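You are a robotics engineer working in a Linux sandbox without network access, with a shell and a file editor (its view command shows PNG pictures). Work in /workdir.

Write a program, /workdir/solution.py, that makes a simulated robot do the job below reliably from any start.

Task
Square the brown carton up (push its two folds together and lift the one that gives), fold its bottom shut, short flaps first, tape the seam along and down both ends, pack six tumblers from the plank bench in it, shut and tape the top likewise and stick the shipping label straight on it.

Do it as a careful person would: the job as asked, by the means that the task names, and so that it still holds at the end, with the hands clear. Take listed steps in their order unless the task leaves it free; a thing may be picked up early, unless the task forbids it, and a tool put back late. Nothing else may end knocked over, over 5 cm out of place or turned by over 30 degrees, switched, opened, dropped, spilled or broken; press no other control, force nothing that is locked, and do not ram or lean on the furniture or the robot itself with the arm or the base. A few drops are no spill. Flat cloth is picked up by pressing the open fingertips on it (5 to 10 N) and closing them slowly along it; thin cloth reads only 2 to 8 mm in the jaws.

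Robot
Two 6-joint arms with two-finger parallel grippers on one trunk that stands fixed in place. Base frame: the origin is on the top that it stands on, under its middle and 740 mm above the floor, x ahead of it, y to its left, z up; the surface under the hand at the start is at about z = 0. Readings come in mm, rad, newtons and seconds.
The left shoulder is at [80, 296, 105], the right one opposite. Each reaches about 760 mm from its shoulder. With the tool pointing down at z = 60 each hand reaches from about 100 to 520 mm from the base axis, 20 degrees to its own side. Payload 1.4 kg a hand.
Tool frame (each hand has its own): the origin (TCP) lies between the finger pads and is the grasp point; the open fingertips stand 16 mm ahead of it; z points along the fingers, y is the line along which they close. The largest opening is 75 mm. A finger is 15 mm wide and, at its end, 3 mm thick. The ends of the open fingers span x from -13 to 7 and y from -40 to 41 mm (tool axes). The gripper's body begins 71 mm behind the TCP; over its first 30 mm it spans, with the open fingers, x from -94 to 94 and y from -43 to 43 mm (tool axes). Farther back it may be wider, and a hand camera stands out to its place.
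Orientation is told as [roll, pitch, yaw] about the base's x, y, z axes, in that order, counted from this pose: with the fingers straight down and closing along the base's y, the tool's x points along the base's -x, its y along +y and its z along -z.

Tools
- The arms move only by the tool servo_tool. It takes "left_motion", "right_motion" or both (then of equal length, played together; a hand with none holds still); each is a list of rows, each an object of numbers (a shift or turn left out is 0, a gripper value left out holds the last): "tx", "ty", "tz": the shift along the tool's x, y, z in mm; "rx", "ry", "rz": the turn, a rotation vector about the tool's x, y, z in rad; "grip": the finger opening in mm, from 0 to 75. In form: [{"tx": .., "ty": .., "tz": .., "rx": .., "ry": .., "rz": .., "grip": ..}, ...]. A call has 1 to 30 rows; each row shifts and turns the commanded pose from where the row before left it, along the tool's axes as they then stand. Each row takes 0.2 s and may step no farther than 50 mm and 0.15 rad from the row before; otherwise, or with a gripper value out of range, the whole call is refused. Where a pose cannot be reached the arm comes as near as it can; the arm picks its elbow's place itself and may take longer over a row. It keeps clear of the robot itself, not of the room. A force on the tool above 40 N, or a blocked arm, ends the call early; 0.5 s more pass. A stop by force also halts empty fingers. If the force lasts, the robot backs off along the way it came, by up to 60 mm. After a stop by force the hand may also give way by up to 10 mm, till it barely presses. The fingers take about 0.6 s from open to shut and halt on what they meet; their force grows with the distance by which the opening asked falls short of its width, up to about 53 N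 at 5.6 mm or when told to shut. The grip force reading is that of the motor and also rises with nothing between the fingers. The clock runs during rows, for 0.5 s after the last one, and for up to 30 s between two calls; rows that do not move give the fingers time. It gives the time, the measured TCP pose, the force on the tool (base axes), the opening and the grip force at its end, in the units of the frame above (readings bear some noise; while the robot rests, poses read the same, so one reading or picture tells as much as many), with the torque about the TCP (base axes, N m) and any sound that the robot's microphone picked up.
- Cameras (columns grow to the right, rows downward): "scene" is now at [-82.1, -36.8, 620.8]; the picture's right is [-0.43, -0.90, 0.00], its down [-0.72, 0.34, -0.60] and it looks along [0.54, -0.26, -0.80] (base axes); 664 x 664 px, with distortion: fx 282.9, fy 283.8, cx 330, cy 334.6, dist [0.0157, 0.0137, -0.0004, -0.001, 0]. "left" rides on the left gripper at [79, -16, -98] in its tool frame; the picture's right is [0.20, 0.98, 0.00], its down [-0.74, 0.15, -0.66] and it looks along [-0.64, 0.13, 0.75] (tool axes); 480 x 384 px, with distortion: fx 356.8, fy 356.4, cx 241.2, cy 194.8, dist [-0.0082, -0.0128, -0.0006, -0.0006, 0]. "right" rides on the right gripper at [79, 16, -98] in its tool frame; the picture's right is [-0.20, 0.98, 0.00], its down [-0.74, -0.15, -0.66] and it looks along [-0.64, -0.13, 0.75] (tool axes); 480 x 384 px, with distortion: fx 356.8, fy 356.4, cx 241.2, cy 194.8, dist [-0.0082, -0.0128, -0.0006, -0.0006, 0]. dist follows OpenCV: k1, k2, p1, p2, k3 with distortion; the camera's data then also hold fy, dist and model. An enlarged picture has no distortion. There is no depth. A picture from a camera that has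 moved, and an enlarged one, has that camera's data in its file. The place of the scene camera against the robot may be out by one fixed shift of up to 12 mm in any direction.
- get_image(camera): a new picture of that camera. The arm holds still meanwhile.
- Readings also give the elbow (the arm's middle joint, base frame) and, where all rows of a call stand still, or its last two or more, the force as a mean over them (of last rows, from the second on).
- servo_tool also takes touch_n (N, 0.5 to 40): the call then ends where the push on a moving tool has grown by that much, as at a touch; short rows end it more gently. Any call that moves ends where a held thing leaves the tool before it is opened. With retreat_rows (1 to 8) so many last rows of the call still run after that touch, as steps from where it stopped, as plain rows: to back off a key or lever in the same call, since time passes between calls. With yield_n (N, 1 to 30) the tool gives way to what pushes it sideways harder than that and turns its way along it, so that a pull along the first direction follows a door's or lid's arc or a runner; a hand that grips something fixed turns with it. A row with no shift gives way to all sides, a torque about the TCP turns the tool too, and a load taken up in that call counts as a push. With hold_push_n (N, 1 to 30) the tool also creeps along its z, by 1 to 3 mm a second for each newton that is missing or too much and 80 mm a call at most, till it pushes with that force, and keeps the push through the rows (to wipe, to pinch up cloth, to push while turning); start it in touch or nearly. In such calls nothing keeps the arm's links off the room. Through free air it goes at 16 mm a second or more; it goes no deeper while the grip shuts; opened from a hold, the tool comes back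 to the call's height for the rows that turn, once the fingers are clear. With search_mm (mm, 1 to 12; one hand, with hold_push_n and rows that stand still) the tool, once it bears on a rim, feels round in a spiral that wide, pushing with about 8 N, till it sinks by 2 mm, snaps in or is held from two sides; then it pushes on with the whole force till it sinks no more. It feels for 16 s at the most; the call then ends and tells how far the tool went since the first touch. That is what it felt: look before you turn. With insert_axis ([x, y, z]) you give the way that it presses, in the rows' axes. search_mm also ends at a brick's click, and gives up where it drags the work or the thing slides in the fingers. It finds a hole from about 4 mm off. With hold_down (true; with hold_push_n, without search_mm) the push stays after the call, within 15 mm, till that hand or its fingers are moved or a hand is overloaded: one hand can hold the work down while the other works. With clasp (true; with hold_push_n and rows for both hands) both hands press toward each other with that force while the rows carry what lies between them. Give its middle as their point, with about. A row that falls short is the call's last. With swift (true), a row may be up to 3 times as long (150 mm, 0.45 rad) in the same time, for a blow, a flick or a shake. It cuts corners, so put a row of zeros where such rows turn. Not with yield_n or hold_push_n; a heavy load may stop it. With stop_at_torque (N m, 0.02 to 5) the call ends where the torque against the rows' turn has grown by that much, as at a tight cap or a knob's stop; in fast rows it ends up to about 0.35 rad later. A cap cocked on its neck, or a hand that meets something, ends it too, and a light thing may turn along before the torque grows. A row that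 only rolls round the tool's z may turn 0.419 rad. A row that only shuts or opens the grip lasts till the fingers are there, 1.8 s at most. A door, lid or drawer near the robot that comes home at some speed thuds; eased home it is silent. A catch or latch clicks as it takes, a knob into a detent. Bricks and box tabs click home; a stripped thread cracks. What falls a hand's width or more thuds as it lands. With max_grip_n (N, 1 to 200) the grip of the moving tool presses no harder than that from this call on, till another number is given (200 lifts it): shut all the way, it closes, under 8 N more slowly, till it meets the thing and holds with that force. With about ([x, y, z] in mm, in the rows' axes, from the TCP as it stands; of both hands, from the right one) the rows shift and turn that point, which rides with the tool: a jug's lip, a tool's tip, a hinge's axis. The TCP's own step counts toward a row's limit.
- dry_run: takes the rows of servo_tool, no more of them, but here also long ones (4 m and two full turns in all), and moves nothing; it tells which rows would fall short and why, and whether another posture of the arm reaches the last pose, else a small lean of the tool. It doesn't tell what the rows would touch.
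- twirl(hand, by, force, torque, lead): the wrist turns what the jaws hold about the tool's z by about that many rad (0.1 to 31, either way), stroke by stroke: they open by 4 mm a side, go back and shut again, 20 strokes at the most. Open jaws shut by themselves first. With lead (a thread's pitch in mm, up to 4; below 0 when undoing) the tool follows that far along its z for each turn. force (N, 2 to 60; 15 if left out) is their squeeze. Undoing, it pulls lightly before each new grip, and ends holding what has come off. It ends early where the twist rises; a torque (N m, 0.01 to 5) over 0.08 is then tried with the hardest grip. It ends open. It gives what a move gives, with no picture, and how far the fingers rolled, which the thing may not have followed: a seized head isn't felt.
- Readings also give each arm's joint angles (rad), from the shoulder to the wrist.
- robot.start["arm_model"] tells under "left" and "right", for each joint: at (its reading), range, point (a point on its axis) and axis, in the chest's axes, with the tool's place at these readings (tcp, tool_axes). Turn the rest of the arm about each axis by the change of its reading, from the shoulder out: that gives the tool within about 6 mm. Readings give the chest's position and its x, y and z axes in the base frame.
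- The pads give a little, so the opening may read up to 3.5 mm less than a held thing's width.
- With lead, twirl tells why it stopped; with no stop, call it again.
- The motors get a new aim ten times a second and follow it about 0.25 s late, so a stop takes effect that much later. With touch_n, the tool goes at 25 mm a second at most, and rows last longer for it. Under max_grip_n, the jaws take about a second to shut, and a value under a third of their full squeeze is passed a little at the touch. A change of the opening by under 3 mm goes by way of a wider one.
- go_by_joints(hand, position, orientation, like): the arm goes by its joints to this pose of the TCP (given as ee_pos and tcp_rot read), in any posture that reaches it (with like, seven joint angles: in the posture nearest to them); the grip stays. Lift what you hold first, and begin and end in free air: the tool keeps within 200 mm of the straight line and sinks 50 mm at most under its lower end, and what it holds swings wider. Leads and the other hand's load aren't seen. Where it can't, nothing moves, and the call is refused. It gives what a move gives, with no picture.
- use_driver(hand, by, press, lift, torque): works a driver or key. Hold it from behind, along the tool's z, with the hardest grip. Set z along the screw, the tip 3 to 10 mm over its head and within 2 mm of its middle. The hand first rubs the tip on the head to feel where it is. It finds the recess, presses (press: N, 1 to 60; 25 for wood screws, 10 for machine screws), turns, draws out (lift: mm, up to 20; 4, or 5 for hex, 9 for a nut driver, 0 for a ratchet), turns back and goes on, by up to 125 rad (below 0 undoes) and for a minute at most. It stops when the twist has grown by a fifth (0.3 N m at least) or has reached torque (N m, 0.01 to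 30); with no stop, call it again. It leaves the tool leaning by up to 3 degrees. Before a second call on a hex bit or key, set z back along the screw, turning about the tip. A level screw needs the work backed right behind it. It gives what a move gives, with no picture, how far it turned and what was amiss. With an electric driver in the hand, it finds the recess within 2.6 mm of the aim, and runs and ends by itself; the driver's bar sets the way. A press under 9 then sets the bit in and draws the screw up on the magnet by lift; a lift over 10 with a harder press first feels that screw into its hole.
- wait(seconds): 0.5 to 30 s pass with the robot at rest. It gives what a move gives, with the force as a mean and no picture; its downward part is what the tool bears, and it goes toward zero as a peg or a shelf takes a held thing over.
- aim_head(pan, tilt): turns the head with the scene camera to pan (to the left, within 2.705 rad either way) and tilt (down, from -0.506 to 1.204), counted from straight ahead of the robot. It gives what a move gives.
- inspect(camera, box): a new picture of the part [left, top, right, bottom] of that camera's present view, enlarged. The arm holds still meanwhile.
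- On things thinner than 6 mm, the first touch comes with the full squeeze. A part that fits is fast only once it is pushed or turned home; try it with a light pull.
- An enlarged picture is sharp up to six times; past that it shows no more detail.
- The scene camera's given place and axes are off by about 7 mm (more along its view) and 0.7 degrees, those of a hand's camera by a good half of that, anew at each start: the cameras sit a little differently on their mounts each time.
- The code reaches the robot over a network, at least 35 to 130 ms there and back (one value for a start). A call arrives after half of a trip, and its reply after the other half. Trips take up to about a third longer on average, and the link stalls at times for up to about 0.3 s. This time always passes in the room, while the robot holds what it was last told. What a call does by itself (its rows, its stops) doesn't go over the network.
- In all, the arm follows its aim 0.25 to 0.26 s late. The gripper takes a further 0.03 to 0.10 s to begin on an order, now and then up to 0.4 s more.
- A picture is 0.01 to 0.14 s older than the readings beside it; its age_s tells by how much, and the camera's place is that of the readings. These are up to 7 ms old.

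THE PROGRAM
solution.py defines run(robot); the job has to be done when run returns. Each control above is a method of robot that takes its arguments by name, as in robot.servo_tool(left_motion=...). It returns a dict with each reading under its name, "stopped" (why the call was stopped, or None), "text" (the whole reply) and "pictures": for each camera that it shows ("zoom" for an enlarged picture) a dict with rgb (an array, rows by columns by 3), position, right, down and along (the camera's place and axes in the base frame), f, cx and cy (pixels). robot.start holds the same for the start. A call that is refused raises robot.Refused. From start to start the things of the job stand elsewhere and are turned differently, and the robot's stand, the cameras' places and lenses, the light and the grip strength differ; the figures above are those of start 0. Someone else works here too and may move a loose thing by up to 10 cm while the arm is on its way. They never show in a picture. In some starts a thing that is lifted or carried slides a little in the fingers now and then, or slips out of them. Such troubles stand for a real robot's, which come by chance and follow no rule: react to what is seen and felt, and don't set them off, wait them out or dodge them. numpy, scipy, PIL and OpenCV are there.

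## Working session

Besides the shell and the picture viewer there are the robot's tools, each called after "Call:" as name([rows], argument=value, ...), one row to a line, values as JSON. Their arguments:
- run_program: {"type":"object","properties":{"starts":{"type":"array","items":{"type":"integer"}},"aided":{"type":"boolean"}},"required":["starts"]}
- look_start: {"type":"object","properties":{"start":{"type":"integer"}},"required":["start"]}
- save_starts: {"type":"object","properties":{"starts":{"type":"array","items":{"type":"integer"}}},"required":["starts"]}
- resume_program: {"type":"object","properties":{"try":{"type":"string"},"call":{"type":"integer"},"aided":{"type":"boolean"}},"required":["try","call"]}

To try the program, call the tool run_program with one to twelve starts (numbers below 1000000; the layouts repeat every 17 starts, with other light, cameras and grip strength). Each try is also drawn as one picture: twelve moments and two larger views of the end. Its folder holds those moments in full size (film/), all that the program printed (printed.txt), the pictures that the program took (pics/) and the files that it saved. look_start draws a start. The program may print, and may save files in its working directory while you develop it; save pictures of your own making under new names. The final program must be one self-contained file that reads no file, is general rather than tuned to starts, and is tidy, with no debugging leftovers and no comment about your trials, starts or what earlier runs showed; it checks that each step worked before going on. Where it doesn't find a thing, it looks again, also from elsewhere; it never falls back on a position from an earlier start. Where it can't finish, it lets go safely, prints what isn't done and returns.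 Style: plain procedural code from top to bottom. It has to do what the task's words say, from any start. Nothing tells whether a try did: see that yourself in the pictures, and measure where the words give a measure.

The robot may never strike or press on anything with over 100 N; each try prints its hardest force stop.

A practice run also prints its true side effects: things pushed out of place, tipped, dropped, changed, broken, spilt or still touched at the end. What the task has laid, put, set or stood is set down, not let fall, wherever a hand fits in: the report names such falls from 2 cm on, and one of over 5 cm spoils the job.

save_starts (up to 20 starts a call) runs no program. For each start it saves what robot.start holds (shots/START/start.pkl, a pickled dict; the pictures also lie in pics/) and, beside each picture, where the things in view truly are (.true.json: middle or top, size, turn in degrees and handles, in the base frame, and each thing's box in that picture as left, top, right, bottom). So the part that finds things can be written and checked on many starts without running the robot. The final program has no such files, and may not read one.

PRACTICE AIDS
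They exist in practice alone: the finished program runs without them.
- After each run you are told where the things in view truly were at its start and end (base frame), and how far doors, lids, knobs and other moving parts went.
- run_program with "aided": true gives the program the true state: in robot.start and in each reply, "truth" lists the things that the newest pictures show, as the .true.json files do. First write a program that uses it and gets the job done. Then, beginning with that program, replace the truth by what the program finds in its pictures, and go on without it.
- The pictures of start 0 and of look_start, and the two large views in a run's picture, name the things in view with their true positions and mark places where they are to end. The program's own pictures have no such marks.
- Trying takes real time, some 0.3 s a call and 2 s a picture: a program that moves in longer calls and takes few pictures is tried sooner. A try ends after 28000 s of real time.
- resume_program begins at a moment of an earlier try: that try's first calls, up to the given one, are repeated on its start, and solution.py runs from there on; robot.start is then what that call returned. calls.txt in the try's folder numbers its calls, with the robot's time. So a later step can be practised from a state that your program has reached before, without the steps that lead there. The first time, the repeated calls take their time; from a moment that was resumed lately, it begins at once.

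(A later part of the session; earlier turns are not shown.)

```bash
cd /workdir && cat src/f_look.py src/g_shift.py
```

```text
# ---------------------------------------------------------------- keeping track of the things

def note_carton(frame, shape, skew=0):
    points = carton_panels(**shape)[0].reshape(-1, 3)
    STATE['carton'], STATE['shape'], STATE['skew'] = frame, shape, skew
    STATE['solids']['carton'] = solid(frame, *zip(points.min(0) * [1, 1, 0] - 1, points.max(0) + 1))


def note_label(label):
    STATE['label'] = label
    STATE['solids']['feeder'] = solid(label, (-26, 92), (-60, 60), (-75, 0))
    if 'labelled' not in STATE:
        STATE['solids']['label'] = solid(label, (-50, -26), (-38, 38), (-75, 2))


def note_gun(gun):
    STATE['gun'] = gun
    STATE['solids']['gun'] = solid(gun, (40, 243), (-46, 81), (-29, 29))
    STATE['solids']['handle'] = solid(gun, (-64, 40), (-11, 11), (-29, 16))


def note_tumbler(name, spot):
    STATE['tumblers'][name] = vec(*spot[:2], 0)
    STATE['solids'][name] = solid(pose((*spot[:2], 0)), (-23, 23), (-23, 23), (0, GLASS_HEIGHT))


def note_fallen(name, frame):
    STATE['fallen'][name] = frame
    STATE['solids'][name] = solid(frame, (-23, 23), (-23, 23), (0, GLASS_HEIGHT))


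def forget_tumbler(name):
    for kind in ('tumblers', 'fallen', 'solids'):
        STATE[kind].pop(name, None)


def turn_head(by):
    if by != STATE.get('head turn', 0):
        STATE['robot'].aim_head(pan=HEAD[0] + by, tilt=HEAD[1])
        STATE['head turn'] = by
    STATE['overview'] = look('scene')
    return STATE['overview']


def search(what, find):
    """Tries find on an overview of the bench; if need be again with the right arm swung aside and the head turned."""
    park('left', 'right')
    for posture, head in ((PARKED, 0), (AWAY, 0), (AWAY, -0.3), (PARKED, 0.4)):
        if np.abs(true_joints('right', aim('right')) - posture).max() > 0.05:
            travel(right=true_pose('right', posture))
        found = find(turn_head(head))
        if found is not None:
            break
    if head:
        turn_head(0)
    park('right')
    if found is None:
        raise Trouble('%s not found' % what)
    return found


def fixtures_in(view):
    (wall_score, wall), (leaflet_score, leaflet) = find_wall(view), find_leaflet(view)
    return (wall, leaflet) if wall_score > 0.3 and leaflet_score > 0.2 else None


def label_near(guess):
    view = look_at(corners(guess, (-90, 90), (-80, 80), (0,)))
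    label, size = fit_label(view, guess)
    return label if np.abs(size - (100, 76)).max() < 5 else None


def label_in(view):
    return next((label for label in (label_near(guess) for _, guess in label_guesses(view)) if label is not None), None)


def gun_in(view):
    for _, guess in gun_guesses(view):
        gun, share = fit_gun(look_at(corners(guess, (-90, 200), (-50, 100), (-29, 29))), guess)
        print('gun', gun[:2, 3], np.degrees(yaw_of(gun)).round(1), round(share, 2), apply(gun, (90, 18, 0))[:2].round(), [(t.get('centre'), t.get('yaw')) for t in truth('gun')])  # DEV
        if share > 0.33:
            return gun
    return None


def flat_carton_in(view):
    for _, guess in flat_carton_guesses(view):
        close = look_at(corners(guess, (-190, 190), (-135, 135), (0,)))
        frame, support = max((fit_carton(close, FLAT, guess @ place(0, 0, turn)) for turn in (0, 180)), key=lambda fit: fit[1])
        if support > 0.7:
            return frame
    return None


def bench_closeups(view, first):
    """Enlarged pictures of the bench, tile by tile from a first place on, each with its tile. Last, the left hand's
    camera looks at what the carton hides."""
    grid, free = free_wood(view)
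    tiles = [(x, x + 240, y, y + 270) for x in (-60, 180, 420) for y in (-540, -270, 0, 270)]
    for x0, x1, y0, y1 in sorted(tiles, key=lambda t: np.hypot(t[0] + 120 - first[0], t[2] + 135 - first[1])):
        if free[(grid[..., 0] > x0) & (grid[..., 0] < x1) & (grid[..., 1] > y0) & (grid[..., 1] < y1)].any():
            yield look_at(corners(np.eye(4), (x0 - 25, x1 + 25), (y0 - 25, y1 + 25), (GLASS_HEIGHT,))), (x0 - 4, x1 + 4, y0 - 4, y1 + 4)
    for y in (230, 110) * (STATE['shape'] is not FLAT):
        travel(left=raised('left', pose((400, y, 100), leaning(-1.45, 0.1)), 65))
        close = look('left')
        park('left')
        yield close, (300, 500, y - 220, y - 20)


def tumblers_on_bench(view):
    """The poses of the tumblers that are not packed yet, looked for till all of them are beyond doubt. Fallen ones are
    looked for only where one is missed."""
    known, count, found = list(STATE['tumblers'].values()), 6 - len(STATE['packed']), []
    for close, (x0, x1, y0, y1) in bench_closeups(view, np.mean([vec(280, -50, 0)] + 9 * known, 0)):
        fallen = fallen_in(close, vec(x0 + x1, y0 + y1) / 2, 140) if STATE.get('missed') else []
        for score, frame in [(2, T) for T in fallen] + [(score, pose((*spot, 0))) for score, spot in tumblers_in(close, (x0, x1, y0, y1))]:
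            rim = on_level(close, project(close, apply(frame, GLASS_HEIGHT * Z)), GLASS_HEIGHT)[0]
            middle = apply(frame, GLASS_HEIGHT / 2 * Z)
            if (x0 < middle[0] < x1 and y0 < middle[1] < y1 and all(np.linalg.norm(rim - other) > 30 for _, other, _ in found)
                    and min(solid_distance(vec(*middle[:2], 5), STATE['solids'][name]) for name in ('carton', 'feeder')) > 10):
                found.append((score + any(np.hypot(*(middle - spot)[:2]) < 10 for spot in known), rim, frame))
        if sum(score > 0.55 for score, _, _ in found) >= count:
            break
    STATE['missed'] = len(found) < count
    return None if STATE['missed'] else [frame for _, _, frame in sorted(found, key=lambda find: -find[0])[:count]]


def see_tumblers():
    frames = search('tumblers', tumblers_on_bench)
    for name in [*STATE['tumblers'], *STATE['fallen']]:
        forget_tumbler(name)
    for k, frame in enumerate(frames):
        if frame[2, 2] > 0.5:
            note_tumbler('tumbler %d' % k, frame[:3, 3])
        else:
            note_fallen('tumbler %d' % k, frame)
    print('tumblers', [T[:2, 3].round().tolist() for T in frames], list(STATE['fallen']))  # DEV


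def see_gun():
    note_gun(search('tape gun', gun_in))


def see_label():
    note_label(search('label', label_in))


def carton_view(frame, shape, margin):
    points = carton_panels(**shape)[0].reshape(-1, 3)
    return look_at(corners(frame, *zip(points.min(0) - [margin, margin, 0], points.max(0) + [margin, margin, 0])))


def see_carton(*expected):
    """Finds the carton in one of the expected (frame, shape) pairs, at first near them and then farther off, and gives
    its shape. Without any, it is expected as last noted."""
    expected = expected or [(STATE['carton'], STATE['shape'])]
    for margin, shifts, needed in ((50, (0,), 0.7), (140, (-100, -50, 0, 50, 100), 0.62)):
        view = carton_view(*expected[0], margin)
        fits = [(*fit_carton(view, shape, shifted(frame, (dx, dy, 0)), 32, 0.24), shape)
                for frame, shape in expected for dx in shifts for dy in shifts]
        frame, support, shape = max(fits, key=lambda fit: fit[1])
        frame, support, skew = fit_skewed(view, shape, frame)
        DEV_CARTON(frame, [round(f[1], 2) for f in fits[:4]] + [support, skew])  # DEV
        if support > needed:
            note_carton(frame, shape, skew)
            STATE['carton view'] = view
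            return shape
        park(*(h for h in SIDE if h not in STATE['holding']))
    raise Trouble('the carton is not to be seen in the shape that it should have')


def see_flaps(*flaps):
    """The angles of these upper flaps in the last picture of the carton."""
    shape = {'upper': (0, 0, 0, 0), 'skew': STATE['skew']} | STATE['shape']
    upper = flap_angles(STATE['carton view'], shape, STATE['carton'], flaps)['upper']
    print('flaps', upper)  # DEV
    return [upper[k] for k in flaps]


def confirm_carton():
    """With the hands beside it, makes sure that the carton still stands where it did."""
    frame, shape = STATE['carton'], STATE['shape'] | {'skew': STATE['skew']}
    view = carton_view(frame, shape, 20)
    seen, support = fit_carton(view, shape, frame, 14, 0)
    unmoved = edge_support(view, in_sight(view, frame, *carton_panels(**shape)))
    print('confirm', round(unmoved, 2), round(support, 2), round(apart(seen, frame)[0]))  # DEV
    if max(support, unmoved) < 0.45 or (apart(seen, frame)[0] > 9 and support > unmoved + 0.05):
        raise Trouble('the carton has been moved')


def survey():
    wall, leaflet = search('wall and leaflet', fixtures_in)
    STATE['solids']['wall'] = solid(wall, (0, 200), (-2000, 2000), (-100, 1500))
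    STATE['solids']['leaflet'] = solid(leaflet @ pose(R=ry(np.pi / 6)), (0, 170), (-210, 210), (0, 306))
    STATE['wood'] = free_wood(STATE['overview'])
    see_label()
    note_carton(search('carton', flat_carton_in), FLAT)
    see_gun()
    STATE['homes'] = {'label': STATE['label'], 'gun': STATE['gun']}


# ---------------------------------------------------------------- shifting things over the bench

BENCH_FRICTION, DRAG_TIP = 0.38, vec(6, 0, 16)
ASKEW = 5  # the open carton is clasped that far off its middle, so that the squeeze holds it open
WORK_ZONE = [solid(np.eye(4), (30, far), across, (0, 250)) for far, across in ((358, (-55, 30)), (335, (-130, 130)), (315, (-300, 320)))]
FEEDER_GRIPS = {'left': 0, 'right': 66}  # the aims of two hands that press hard overlap, so they must interlock
FEEDER_OUTLINE = np.vstack([pieces_of(loop(rectangle(-26, 92, -60, 60, -40)))[:, 0], rectangle(-50, 0, -38, 38, 0)])


def frames_along(stations, spacing):
    frames = [stations[0]]
    for A, B in zip(stations, stations[1:]):
        count = max(1, int(np.ceil(max(np.divide(apart(A, B), (spacing, spacing / 200))))))
        frames += [between(A, B, (k + 1) / count) for k in range(count)]
    return frames


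def sweep_room(frames, outline, boxes):
    """How far a thing stays from these boxes on its way. What it stands close to at first only must not get closer."""
    margin = np.inf
    for box in boxes:
        distances = [solid_distance(apply(T, outline), box).min() for T in frames]
        margin = min(margin, min(distances) + max(0, 22 - distances[0]))
    return margin


def drag_poses(frames, spots):
    """The roomiest way for both right fingertips to stay on one of these spots of the flat carton while it passes the frames."""
    def ways():
        for spot, turn in itertools.product(spots, np.radians([0, 30, -30, 60, -60, 90, -90])):
            outward = [bearing(apply(T, spot)) - yaw_of(T) for T in (frames[0], frames[-1])]
            azimuth = outward[0] + wrap(outward[1] - outward[0]) / 2 + turn
            tilted = ((T @ fingers_at(spot, leaning(azimuth, tilt), DRAG_TIP) for tilt in np.arange(0, 1.11, 0.05)) for T in frames)
            way = [next((T for T in poses if reach_margin('right', T) > 0.07), None) for poses in map(list, tilted)]
            if all(T is not None for T in way):
                yield [raised('right', way[0], 50), *way, raised('right', way[-1], 50)]

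    return roomiest('right', ways(), 75, ['carton'], ample=18)


def drag(way):
    """Presses the open right fingertips on the flat carton and takes it along. Its height is felt anew for each stretch."""
    travel({'right': 75}, right=way[0])
    confirm_carton()
    move(step=10, right=[raised('right', way[1], 12), pushing('right', way[1], -7 * Z, DRAG_TIP)])
    for first in range(1, len(way) - 2, 3):
        stretch = way[first:min(first + 4, len(way) - 1)]
        start, end = apply(stretch[0], DRAG_TIP), apply(stretch[-1], DRAG_TIP)
        level = np.clip(apply(where('right'), DRAG_TIP)[2] - start[2], -10, 10) * Z
        force = BENCH_FRICTION * 13 * unit(end - start + 1e-6) - 12 * Z
        move(step=12, right=[pushing('right', shifted(T, level), force, DRAG_TIP) for T in stretch])
        print('   drag', level[2].round(), (apply(where('right'), DRAG_TIP) - end).round())  # DEV
    here = where('right')
    move(step=8, right=[pushing('right', here, -7 * Z, DRAG_TIP), raised('right', here, 15), raised('right', here, 50)])


def carry_poses(hand, start, goal, spot, opening, ignore, steepest=0.75):
    """Poses for clasping a spot of the wall on the hand's side, from one place to another."""
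    def at(frame, out, lean):
        return frame @ on_wall(spot + SIDE[hand] * out * Y, -SIDE[hand] * Y, 0 * Z, lean)

    return roomiest(hand, ([raised(hand, at(start, 25, lean), up), at(start, 14, lean), at(start, 0, lean),
                            at(goal, 0, lean), at(goal, 16, lean), raised(hand, at(goal, 25, lean), 70)]
                           for up in (70, 35) for lean in (0.65, 0.5, 0.75, 0.35, 0.95, 1.1) if lean <= steepest), opening, ignore, ample=14)


def carry(poses, start, goal, grips, squeeze, pull, lift, confirm):
    """Clasps a thing between both hands and takes it from one place to another."""
    def clasped(hand, k, frame, up, force):
        return pushing(hand, shifted(poses[hand][k], up * Z), force - squeeze * SIDE[hand] * frame[:3, 1])

    force = pull * unit(goal[:3, 3] - start[:3, 3] + 1e-6)
    travel(grips, **{h: poses[h][0] for h in SIDE})
    confirm()
    move(step=20, **{h: poses[h][1] for h in SIDE})
    ways = {h: [poses[h][2], clasped(h, 2, start, 0, 0), clasped(h, 2, start, lift, force),
                clasped(h, 3, goal, lift, force), clasped(h, 3, goal, 0, 0), poses[h][3], poses[h][4]] for h in SIDE}
    move(step=8, unbroken=squeeze > 10, **ways)
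    move(step=20, **{h: poses[h][5] for h in SIDE})


def carton_clasp(goal):
    """Where the carton is clasped to take it to the goal: the margin, each hand's poses, and the two frames."""
    start, shape = STATE['carton'], STATE['shape']
    crosswise = abs(start[1, 0]) > 0.8
    turn = place(0, 0, -90 * np.sign(start[1, 0]) if crosswise else 0)
    across = (104 if crosswise else 74) * Y - ASKEW * ((shape is TUBE) * Z + (shape is STANDING) * X)
    options = []
    for ahead in (0, 8, 16):
        spot = vec(ahead, 0, max(55, shape['height']))
        plans = {h: carry_poses(h, start @ turn, goal @ turn, spot + SIDE[h] * across, 45, ['carton']) for h in SIDE}
        options.append((min(plan[0] for plan in plans.values()), {h: plans[h][1] for h in SIDE}, start @ turn, goal @ turn))
        if options[-1][0] > 5 or shape is not TUBE:
            break
    return max(options, key=lambda option: option[0])


def bring_carton(goal, within=8.0):
    """Carries the carton to the goal unless it stands close enough to it."""
    for last in (False, False, True):
        distance, angle = apart(STATE['carton'], goal)
        if max(distance, 130 * angle) < within * (1 + last):
            return
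        margin, poses, start, end = carton_clasp(goal)
        print('carry', round(distance), round(np.degrees(angle)), 'margin', round(margin))  # DEV
        if margin < -20 or last:
            raise Trouble('the carton cannot be brought to its place')
        loaded = len(STATE['packed']) / 6
        carry(poses, start, end, dict.fromkeys(SIDE, 45), 5 + 3 * loaded, loaded, 8, confirm_carton)
        see_carton((goal, STATE['shape']))


def feeder_clasp(goal, ignore=()):
    start, end = (T @ pose((41, 0, -LABEL_HEIGHT)) for T in (STATE['label'], goal))
    plans = {h: carry_poses(h, start, end, vec(0, 60 * SIDE[h], 35), FEEDER_GRIPS[h], ['feeder', 'label', *ignore], 1.1) for h in SIDE}
    return min(plan[0] for plan in plans.values()), {h: plans[h][1] for h in SIDE}, start, end


def feeder_berth():
    """The nearest place for the feeder outside the work zone."""
    label, best = STATE['label'], (-np.inf, None)
    boxes = [STATE['solids'][name] for name in ('wall', 'leaflet', 'gun')]
    for shift in sorted([0 * Z, *level_grid(-10, 200, -200, 200, 10).reshape(-1, 3)], key=np.linalg.norm):
        goal = shifted(label, shift)
        if min(solid_distance(apply(goal, FEEDER_OUTLINE), zone).min() for zone in WORK_ZONE) > (8 if shift.any() else -3):
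            if not shift.any():
                return label
            margin = sweep_room(frames_along([label, goal], 30), FEEDER_OUTLINE, boxes)
            margin = min(margin, feeder_clasp(goal, STATE['tumblers'])[0] if margin > best[0] else margin)
            best = max(best, (margin, goal), key=lambda option: option[0])
            if margin > 12:
                break
    print('berth', best[0], best[1][:2, 3] - label[:2, 3])  # DEV
    if best[0] < 0:
        raise Trouble('there is no place to slide the label feeder to')
    return best[1]


def slide_feeder(goal, confirm):
    margin, poses, start, end = feeder_clasp(goal)
    print('slide feeder', margin)  # DEV
    if margin < -5:
        raise Trouble('the hands have no room beside the label feeder')
    carry(poses, start, end, FEEDER_GRIPS, 15, 7, 0, confirm)
    note_label(goal)
    park('left', 'right')
```

```bash
cd /workdir && cat src/h_tumbler.py src/i_turn.py
```

```text
# ---------------------------------------------------------------- tumblers

GLASS_GRIP = 49.0
GRASP_TILTS = (0, 0.3, 0.5, 0.7)
RIGHTING = [(np.pi, 0.9), (0, -0.6), (np.pi, 0.72)]
ROW_Y = 39.0


def from_under_label(spot):
    """The shift that takes a tumbler at that spot out from under the label, which overhangs its feeder."""
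    if 'label' not in STATE['solids']:
        return 0 * Z
    shifts = (far * rz(heading)[:, 0] for far in (0, 6, 12, 18, 100) for heading in np.arange(12) * np.pi / 6)
    return next(shift for shift in shifts if solid_distance(vec(*spot[:2], 5) + shift, STATE['solids']['label']) > 32)


def tumbler_grasp(hand, spot, tilt, name):
    """The roomiest pose with that tilt for holding a tumbler at a spot on the bench, and its margin."""
    if np.linalg.norm(from_under_label(spot)) > 20:
        return -np.inf, None
    grasps = (pose((*spot[:2], GLASS_GRIP), leaning(bearing(spot, hand) + turn, tilt))
              for turn in np.radians([0, 20, -20, 40, -40, 60, -60, 80, -80, 100, -100]))
    margin, way = roomiest(hand, ([T, raised(hand, T, 25), raised(hand, T, 65)] for T in grasps
                                  if reach_margin(hand, shifted(T, 12 * Z)) > 0.05), 68, [name], ample=14)
    return margin, way and way[0]


def grippable(name):
    return any(tumbler_grasp(hand, STATE['tumblers'][name], tilt, name)[0] > 3 for tilt in GRASP_TILTS for hand in SIDE)


def confirm_tumbler(hand, spot):
    """Where the hand's camera sees the tumbler under it. A place that surprises has to show in two pictures."""
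    (x, y), expected = spot, spot
    for within in (4, 1.5):
        rims = tumblers_in(look(hand), (x - 15, x + 15, y - 15, y + 15), hidden=5)
        seen = min((rim for score, rim in rims if score > 0.45), default=vec(1e3, 1e3), key=lambda rim: np.hypot(*(rim - spot)))
        print('take', hand, spot.round(), (seen - spot).round(1))  # DEV
        if np.hypot(*(seen - expected)) < within and np.hypot(*(seen - spot)) < 15:
            return seen
        expected = seen
    raise Trouble('a tumbler is not where it was')


def grip_tumbler(hand, name, grasp, frame, rest):
    """Grips the tumbler that has that pose, and lifts it. With the hand at rest, it would stand on the bench."""
    move(step=15, **{hand: [raised(hand, grasp, 30), grasp]})
    if not 38 < set_grip(hand, 0, max_grip_n=15) < 54:
        set_grip(hand, 68)
        raise Trouble('the fingers have missed a tumbler')
    forget_tumbler(name)
    STATE['holding'][hand] = (name, rest, rest[2, 3] + (inverse(frame) @ where(hand))[2, 3] - (inverse(frame) @ grasp)[2, 3])
    STATE['held'][hand] = apply(inverse(grasp) @ frame, tumbler_outline(6))
    out = shifted(grasp, from_under_label(frame[:3, 3]))
    move(step=20, **{hand: [raised(hand, out, up) for up in (6, 30, 65)]})


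def take_tumbler(hand, name, grasp):
    travel({hand: 68}, **{hand: raised(hand, grasp, 65)})
    move(step=20, **{hand: raised(hand, grasp, 40)})
    seen = confirm_tumbler(hand, grasp[:2, 3])
    grasp = pose((*seen, GLASS_GRIP), grasp[:3, :3])
    grip_tumbler(hand, name, grasp, pose((*seen, 0)), grasp)


def let_go(hand, opening):
    set_grip(hand, opening)
    del STATE['holding'][hand]
    STATE['held'][hand], STATE['load'][hand] = np.zeros((0, 3)), (0, None)


def put_tumbler(hand, spot):
    name, _, height = STATE['holding'][hand]
    spot = shifted(spot, (height - spot[2, 3]) * Z)
    travel(**{hand: raised(hand, spot, 65)})
    move(step=15, **{hand: [raised(hand, spot, 30), raised(hand, spot, 8), shifted(spot, -3 * Z)]})
    here = where(hand)
    let_go(hand, 68)
    note_tumbler(name, here[:3, 3])
    move(step=20, **{hand: [raised(hand, spot, 30), raised(hand, spot, 65)]})


def free_spots(name, zones):
    """Places on the bench where a tumbler would stand clear of the zones and of everything else."""
    grid, free = (a[::4, ::4] for a in STATE['wood'])
    spots = grid[(free > 40) & (grid[..., 0] > 100) & (grid[..., 0] < 560) & (np.abs(grid[..., 1]) < 520)]
    for margin, box in [(35, zone) for zone in zones] + [(58, box) for n, box in STATE['solids'].items() if n != name]:
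        spots = spots[solid_distance(spots + 10 * Z, box) > margin]
    return spots


def side_grasps(hand, frame, name, tilts):
    """The roomiest of these (turn, tilt) for gripping a fallen tumbler across: the margin and the hand's pose."""
    heading, middle = np.arctan2(frame[1, 2], frame[0, 2]), apply(frame, 42 * Z) + 2 * Z
    poses = (pose(middle, leaning(heading + turn, tilt)) for turn, tilt in tilts)
    margin, way = roomiest(hand, ([T, raised(hand, T, 30), raised(hand, T, 70)] for T in poses
                                  if reach_margin(hand, shifted(T, 10 * Z)) > 0.07), 68, [name], ample=10)
    return margin, way and way[0]


def resting_pose(hand, name, hold, upright):
    """Where the hand that holds a fallen tumbler so can stand it on the bench, or else lay it down so that a hand can."""
    frame = STATE['fallen'][name]
    spots = sorted(free_spots(name, []), key=lambda spot: abs(base_distance(hand, spot) - 400) + np.linalg.norm(spot - frame[:3, 3]) / 3)
    for spot, yaw in itertools.product(spots[:80:2], range(0, 360, 30)):
        there = place(*spot[:2], yaw) @ (np.eye(4) if upright else pose((-29, 0, frame[2, 3]), ry(1.48)))
        T = there @ hold
        if (reach_margin(hand, shifted(T, 10 * Z)) > 0.1 and roomiest(hand, [[T, raised(hand, T, 65)]], 68, [name])[0] > 10
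                and (upright or any(side_grasps(h, there, name, RIGHTING)[0] >= 10 for h in SIDE))):
            return T
    return None


def stand_up(name):
    """Grips a fallen tumbler across, the hand tilted along it, and turns it upright. Where no such grip has room, it is
    first laid down elsewhere."""
    frame = STATE['fallen'][name]
    for tilts, hand in itertools.product((RIGHTING, [(turn, tilt) for tilt in (0, 0.35, 0.7) for turn in (np.pi, 0)]), SIDE):
        margin, grasp = side_grasps(hand, frame, name, tilts)
        rest = resting_pose(hand, name, inverse(frame) @ grasp, tilts is RIGHTING) if margin > 2 else None
        if rest is not None:
            print('stand up', hand, tilts is RIGHTING, margin)  # DEV
            park(OTHER[hand])
            travel({hand: 72}, **{hand: raised(hand, grasp, 70)})
            grip_tumbler(hand, name, grasp, frame, rest)
            return put_tumbler(hand, rest)
    raise Trouble('no hand can stand a fallen tumbler up')


def gather_tumblers():
    """Finds the tumblers that are not packed yet, and stands up any that has fallen over."""
    for _ in range(6):
        see_tumblers()
        if not STATE['fallen']:
            return
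        STATE['missed'] = True
        stand_up(next(iter(STATE['fallen'])))
    raise Trouble('a tumbler does not stay upright')


def pull_free(name):
    """Takes a tumbler's wall loosely between the fingertips and slides it out of a tight spot. Tells whether it could."""
    spot, boxes = STATE['tumblers'][name], [box for other, box in STATE['solids'].items() if other != name]
    for far, heading, hand, turn in itertools.product((40, 70), np.radians(np.arange(0, 360, 30)), SIDE, (np.pi / 2, -np.pi / 2)):
        shift = far * rz(heading)[:, 0]
        fork = fingers_at(spot + 22 * unit(shift) + 56 * Z, leaning(heading + turn, 0), vec(-5, 0, 0))
        way = [raised(hand, fork, 60), shifted(fork, 20 * Z), fork, shifted(fork, shift), shifted(fork, shift + 20 * Z)]
        if (roomiest(hand, [way], 20, [name])[0] > 4 and sweep_room(frames_along([pose(spot), pose(spot + shift)], 20), tumbler_outline(12), boxes) > 12
                and max(tumbler_grasp(hand, spot + shift, tilt, name)[0] for tilt in GRASP_TILTS[:2]) > 10):
            print('pull free', hand, spot, shift)  # DEV
            park(OTHER[hand])
            travel({hand: 68}, **{hand: way[0]})
            fix = vec(*confirm_tumbler(hand, spot[:2]), 0) - spot
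            way = [shifted(T, fix) for T in way]
            set_grip(hand, 20, max_grip_n=200)
            move(step=10, **{hand: way[1:3]})
            set_grip(hand, 8)
            move(step=6, **{hand: way[3]})
            set_grip(hand, 18)
            move(step=10, **{hand: [way[4], raised(hand, way[4], 40)]})
            note_tumbler(name, spot + fix + shift)
            return True
    return False


def relocate(name, spots, takers=()):
    """Moves a tumbler to the first of these spots that a hand can set it down on, and from which these takers can
    grip it upright. Tells whether there was one."""
    for needed in (10, 3):
        grasps = [(h, tilt, *tumbler_grasp(h, STATE['tumblers'][name], tilt, name)) for tilt in GRASP_TILTS for h in SIDE]
        grasps = [grasp for grasp in grasps if grasp[2] > needed]
        for spot in spots if grasps else ():
            for hand, tilt, _, grasp in grasps:
                margin, there = tumbler_grasp(hand, spot, tilt, name)
                if margin > needed and all(tumbler_grasp(h, spot, 0, name)[0] > needed for h in takers):
                    print('relocate', hand, tilt, spot[:2])  # DEV
                    park(OTHER[hand])
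                    take_tumbler(hand, name, grasp)
                    put_tumbler(hand, there)
                    return True
    return False


def clear_tumblers(zones):
    """Sets the tumblers that stand in these zones aside, if possible where the hands that will pack them reach well."""
    def blocking():
        return [n for n, spot in STATE['tumblers'].items() if min(solid_distance(spot + 10 * Z, zone) for zone in zones) < 30]

    def best_spots(name):
        aside = [spot for n, spot in STATE['tumblers'].items() if n not in blocking()]
        short = [h for h in ('right', 'left') if sum(base_distance(h, spot) < 440 for spot in aside) < 3] or ['left']
        return sorted(free_spots(name, zones), key=lambda spot: np.linalg.norm(spot - STATE['tumblers'][name]) + 3 * min(
            max(0, base_distance(h, spot) - 435) + 30 * k for k, h in enumerate(short)))

    while names := sorted(blocking(), key=lambda n: -STATE['tumblers'][n][0]):
        if not any(relocate(name, best_spots(name)) for name in names) and not any(pull_free(name) for name in names if not grippable(name)):
            raise Trouble('a tumbler cannot be moved out of the way')
    park('left', 'right')


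def well_path(hand, x, y, heights):
    """Poses above one another in the open carton, tilted only as far as the wrist needs at each height."""
    path = []
    for z in heights:
        poses = [STATE['carton'] @ pose((x, y, z), leaning(-SIDE[hand] * np.pi / 2, tilt)) for tilt in np.arange(0, 0.9, 0.04)]
        path.append(next((T for T in poses if reach_margin(hand, T) > 0.05), poses[0]))
    return path


def shove_tumbler(hand, end):
    """With shut fingers, pushes the last tumbler of the hand's row into the corner at that end."""
    y = ROW_Y * SIDE[hand]
    set_grip(hand, 0, max_grip_n=200)
    move(step=15, **{hand: well_path(hand, 0, y, (120, 56))})
    steer(hand, well_path(hand, 46 * end, y, (56,))[0], within=3, step=6, axes=(1, 1, 0))
    print('   shoved', tip_in(STATE['carton'], hand).round())  # DEV
    move(step=20, **{hand: well_path(hand, 25 * end, y, (70, 120, 155, 185, 215, 245))})


def pack_tumbler(hand):
    """Sets the held tumbler down in the hand's own row: the first two go into its corners, the third between them."""
    end = (1, -1, 0)[STATE['packed'].count(hand)]
    seat = (9 if end else 5) + STATE['holding'][hand][2]
    path = well_path(hand, 38 * end, ROW_Y * SIDE[hand], (245, 215, 185, 155, 120, seat + 10, seat - 3))
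    confirm_carton()
    travel(**{hand: path[0]})
    move(step=15, **{hand: path[1:]})
    above = where(hand)[2, 3] - seat
    print('   packed', hand, tip_in(STATE['carton'], hand, (0, 0, 0)).round(), round(above), gap(hand))  # DEV
    if above > 14:
        move(step=15, **{hand: path[4::-1]})
        raise Trouble('a tumbler does not go down to the floor of the carton')
    let_go(hand, 58)
    STATE['packed'].append(hand)
    move(step=15, **{hand: path[4]})
    if end:
        shove_tumbler(hand, end)
    else:
        move(step=20, **{hand: path[3::-1]})


def pack_next():
    """Packs one tumbler, or else moves one to where a hand whose row isn't full can grip it upright."""
    hands = [h for h in ('right', 'left') if STATE['packed'].count(h) < 3]
    options = [(base_distance(OTHER[h], spot), h, name, *tumbler_grasp(h, spot, 0, name))
               for h in hands for name, spot in STATE['tumblers'].items()]
    options = [option for option in options if option[3] > 5]
    if options:
        _, hand, name, _, grasp = max(options, key=lambda option: option[0])
        park(OTHER[hand])
        take_tumbler(hand, name, grasp)
        pack_tumbler(hand)
        park(hand)
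        see_carton()
    elif not any(relocate(name, sorted(free_spots(name, []), key=lambda s: np.linalg.norm(s - spot)
                                       + 5 * max(0, base_distance(hands[0], s) - 430)), hands[:1])
                 for name, spot in list(STATE['tumblers'].items())):
        if not any(pull_free(name) for name in list(STATE['tumblers']) if not grippable(name)):
            raise Trouble('no hand can get at a tumbler')


# ---------------------------------------------------------------- squaring the carton and turning it over

SQUARING_SITE, STANDING_SITE, SITE = place(192, -22, -90), place(195, -5, -90), place(192, -40, 10)
TRUNK_CLEAR = 52


def flat_route():
    """The frames through which the flat carton is dragged to its site, clear of what stands on the bench."""
    outline = pieces_of(loop(rectangle(-170, 170, -115, 115, 6)))[:, 0]
    boxes = [STATE['solids'][name] for name in ('feeder', 'leaflet', 'gun', 'handle')]
    start, best = STATE['carton'], (-np.inf, None)
    half_way = between(start, SQUARING_SITE, 0.5)
    detours = sorted(itertools.product((0, -25, -50, -80, -110), (0, -60, -120), (0, 12, -12, 24)), key=lambda d: np.abs(d).sum())
    for dx, dy, turn in detours:
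        frames = frames_along([start, shifted(half_way, (dx, dy, 0)) @ place(0, 0, turn), SQUARING_SITE], 35)
        best = max(best, (min(22, sweep_room(frames, outline, boxes)) - 1e-3 * len(frames), frames), key=lambda option: option[0])
        if best[0] > 21:
            break
    print('route', best[0], len(best[1]))  # DEV
    return best[1]


def wedge(azimuth, tilt, up):
    """Tilted fingers, one above the other."""
    return tool_axes(leaning(azimuth, tilt)[:, 2], up * Z)


def square_carton():
    """The left fingertips stop one fold. A right fingertip pushes the other toward it, lifts it and swings it well past
    upright, since the card springs back. The fold gives only if it is pushed at the crease between its two layers."""
    sheet, point = STATE['carton'] @ place(0, 0, 90), vec(2, -37.5, 16)
    onward = sheet[:3, 1]

    def stop(z, push=0, down=0):
        return pushing('left', sheet @ fingers_at((0, 180, z), wedge(-1.15, 0.65, -1)), -push * onward - down * Z)

    def lifter(spot, push=0, up=0):
        return pushing('right', sheet @ fingers_at((0, *spot), wedge(1.43, 0.42, 1), point), push * onward + up * Z, point)

    def tip():
        return tip_in(sheet, 'right', point)[1:]

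    def span():
        return np.linalg.norm(tip() - tip_in(sheet, 'left')[1:])

    def along_arc(*stations):
        return [lifter(fold + (140 - 140 * np.cos(np.radians(angle)), 140 * np.sin(np.radians(angle)) - 5), push, up)
                for angle, push, up in stations]

    travel({'left': 0, 'right': 75}, left=stop(60), right=lifter((-185, 60)))
    confirm_carton()
    move(step=15, left=stop(22), right=lifter((-185, 22)))
    left_level, level = feel_down('left', stop(0)), feel_down('right', lifter((-185, 0)), point)
    for height in (8.2, 9.6, 7.2, 8.4, 10.8):
        move(step=3, left=stop(left_level, 0, 5), right=lifter((-185, level + 3)))
        move(step=5, right=[lifter((-162, level + 3)), lifter((-156, level + 3), 2)])
        fold, flat_span, lead = vec(tip()[0], level + height), span(), np.zeros(2)
        if not 326 < flat_span < 345:
            raise Trouble('the fingertips have missed the folds')
        move(step=4, right=lifter(fold - (12, 2)))
        for short in (5, 4, 3):
            move(step=3, right=lifter(fold + lead - (short, 0)))
            lead += 0.8 * (fold - (short, 0) - tip())
        move(step=4, right=lifter(fold + lead, 3, 0.7))
        print('   fold', height, round(flat_span), (tip() - fold).round(1))  # DEV
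        if tip()[0] < fold[0] + 4:
            fold = tip()
            move(step=8, left=stop(left_level, 5, 5), right=along_arc((2, 5, 0.7), (3, 8, 0.7), (8, 10, 0.7), (8, 15, 0.7)))
            if span() > flat_span - 12:
                move(step=8, left=stop(left_level, 4, 5), right=along_arc((16, 14, 0.5), (26, 11, 0), (40, 8, 0)))
                print('   span', round(span() - flat_span), (tip() - fold).round())  # DEV
                if span() < flat_span - 12:
                    break
                move(step=8, left=stop(left_level, 0, 5), right=along_arc((26, 6, 0.5), (12, 5, 0.5), (3, 3, 0.5)))
        move(step=8, left=stop(left_level, 0, 5), right=[lifter((-165, tip()[1] + 1)), lifter((-185, level + 10))])
    else:
        raise Trouble('the fold does not give')
    move(step=8, left=stop(left_level, 1, 5), right=along_arc((50, 7, 0), (62, 6.5, -1), (75, 6, -2), (90, 6, -4), (100, 4, -8)))
    print('   at 100', (tip() - fold).round())  # DEV
    move(left=[shifted(stop(30), sheet[:3, :3] @ (25, 25, 0)), shifted(stop(90), sheet[:3, :3] @ (50, 45, 0))])
    swing(left=PARKED)
    move(step=8, right=along_arc((110, 2, -8), (120, 1, -8), (135, 2, -12)))
    print('   at 135', (tip() - fold).round())  # DEV
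    pause(2)
    move(step=8, right=along_arc((120, 0, -4), (105, 0, -2), (90, 0, 0)) + [lifter((-90, 170))])


def clasp_path(hand, spots, turns, inward, opening):
    """Poses that keep both fingertips on a wall while it turns, with the hand leaning where the arm has most room."""
    outline = hand_points(hand, opening)
    knots = [0, len(spots) // 2, len(spots) - 1]
    options = []
    for first in np.linspace(0.25, 0.75, 11):
        best = [max((min(room(hand, on_wall(spots[k] - back * inward, inward, turns[k] - first * turns[-1], lean), outline)
                         for back in (-15, 12)), lean) for lean in np.radians([15, 22, 30, 37])) for k in knots]
        options.append((min(best)[0], first, [lean for _, lean in best]))
    margin, first, leans = max(options)
    print('clasp', hand, round(margin), first, np.degrees(leans))  # DEV
    return [on_wall(spot, inward, turn - first * turns[-1], np.interp(k, knots, leans))
            for k, (spot, turn) in enumerate(zip(spots, turns))]


def roll_over(frame, half, goal):
    """Clasps the two walls that stand half from the middle along the frame's y, and tips the carton's top away from
    the robot by a quarter turn, with its middle ending over the goal."""
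    def beside(hand, centre):
        return raised(hand, on_wall(centre - (half + 25) * inward[hand], inward[hand], 0 * Z, 0.6), 70)

    axis, carton = frame[:3, 1], STATE['carton']
    middle = apply(carton, STATE['shape']['height'] * Z)
    outline = apply(carton, carton_panels(**STATE['shape'])[0].reshape(-1, 3)) - middle
    shares = np.r_[0, np.linspace(0, 0.82, 8), 0.82, 1]
    lifts = np.r_[0, np.full(8, 18), 0, -3]
    centres = []
    for share, lift in zip(shares, lifts):
        behind, _, below = (outline @ turn_matrix(axis * np.pi / 2 * share).T).min(0)
        x, y, _ = middle + share * (goal[:3, 3] - middle)
        centres.append(vec(max(x, TRUNK_CLEAR - behind) if 0 < share < 1 else x, y, lift - below))
    turns = [axis * np.pi / 2 * min(share, 0.82) for share in shares]
    inward = {h: -SIDE[h] * axis for h in SIDE}
    across = [half * axis - (STATE['shape'] is TUBE) * ASKEW * turn_matrix(turn)[:, 2] for turn in turns]
    paths = {h: clasp_path(h, centres + SIDE[h] * np.array(across), turns, inward[h], 30) for h in SIDE}
    travel({h: 30 for h in SIDE}, **{h: beside(h, centres[0]) for h in SIDE})
    confirm_carton()
    move(**{h: shifted(paths[h][0], -12 * inward[h]) for h in SIDE})
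    pushes = np.r_[np.full(len(shares) - 1, 6), 3]
    held = {h: [pushing(h, T, push * inward[h] + 0.5 * Z) for T, push in zip(paths[h], pushes)] for h in SIDE}
    move(step=6, **{h: held[h][0] for h in SIDE})
    move(step=12, turn=0.07, **{h: held[h][1:] for h in SIDE})
    move(step=8, **{h: shifted(paths[h][-1], -12 * inward[h]) for h in SIDE})
    move(**{h: beside(h, centres[-1]) for h in SIDE})


def turn_by_flap(goal):
    """Holds an upright long flap of the standing carton and slides it round to the goal."""
    start, rim, options = STATE['carton'], 234, []
    for hand, side, along, tilt, roll, end in itertools.product(
            SIDE, (1, -1), (-70, 0, 70), (-0.7, -0.5, 0.5, 0.7), (0, np.pi), (goal, goal @ place(0, 0, 180))):
        grasp = pose((along, 72 * side, rim - 20), ry(tilt) @ rz(roll) @ TOOL_DOWN)
        clear = pose((along, 72 * side, rim + 20), ry(np.sign(tilt) * 1.0) @ rz(roll) @ TOOL_DOWN)
        outline = hand_points(hand, 30)
        body = apply(grasp, outline[outline[:, 2] < -65])
        poses = [start @ clear, *(between(start, end, share) @ grasp for share in np.linspace(0, 1, 5)), end @ clear]
        if (body[np.abs(body[:, 0]) < 115, 2] > rim + 8).all() and min(reach_margin(hand, T) for T in poses) > 0:
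            options.append((min(clearance(hand, T, outline, ['carton']) for T in poses), hand, poses))
    margin, hand, poses = max(options, key=lambda option: option[0], default=(-1, None, None))
    print('turn by flap', margin, hand)  # DEV
    if margin < 0:
        raise Trouble('no hand can turn the carton round')
    park(OTHER[hand])
    travel({hand: 36}, **{hand: poses[0]})
    move(step=15, **{hand: poses[1]})
    set_grip(hand, 0, max_grip_n=200)
    move(turn=0.08, **{hand: [shifted(T, 3 * Z) for T in poses[1:-1]] + [poses[-2]]})
    set_grip(hand, 36)
    move(**{hand: poses[-1]})
    note_carton(goal, STATE['shape'])
    park(hand)
```

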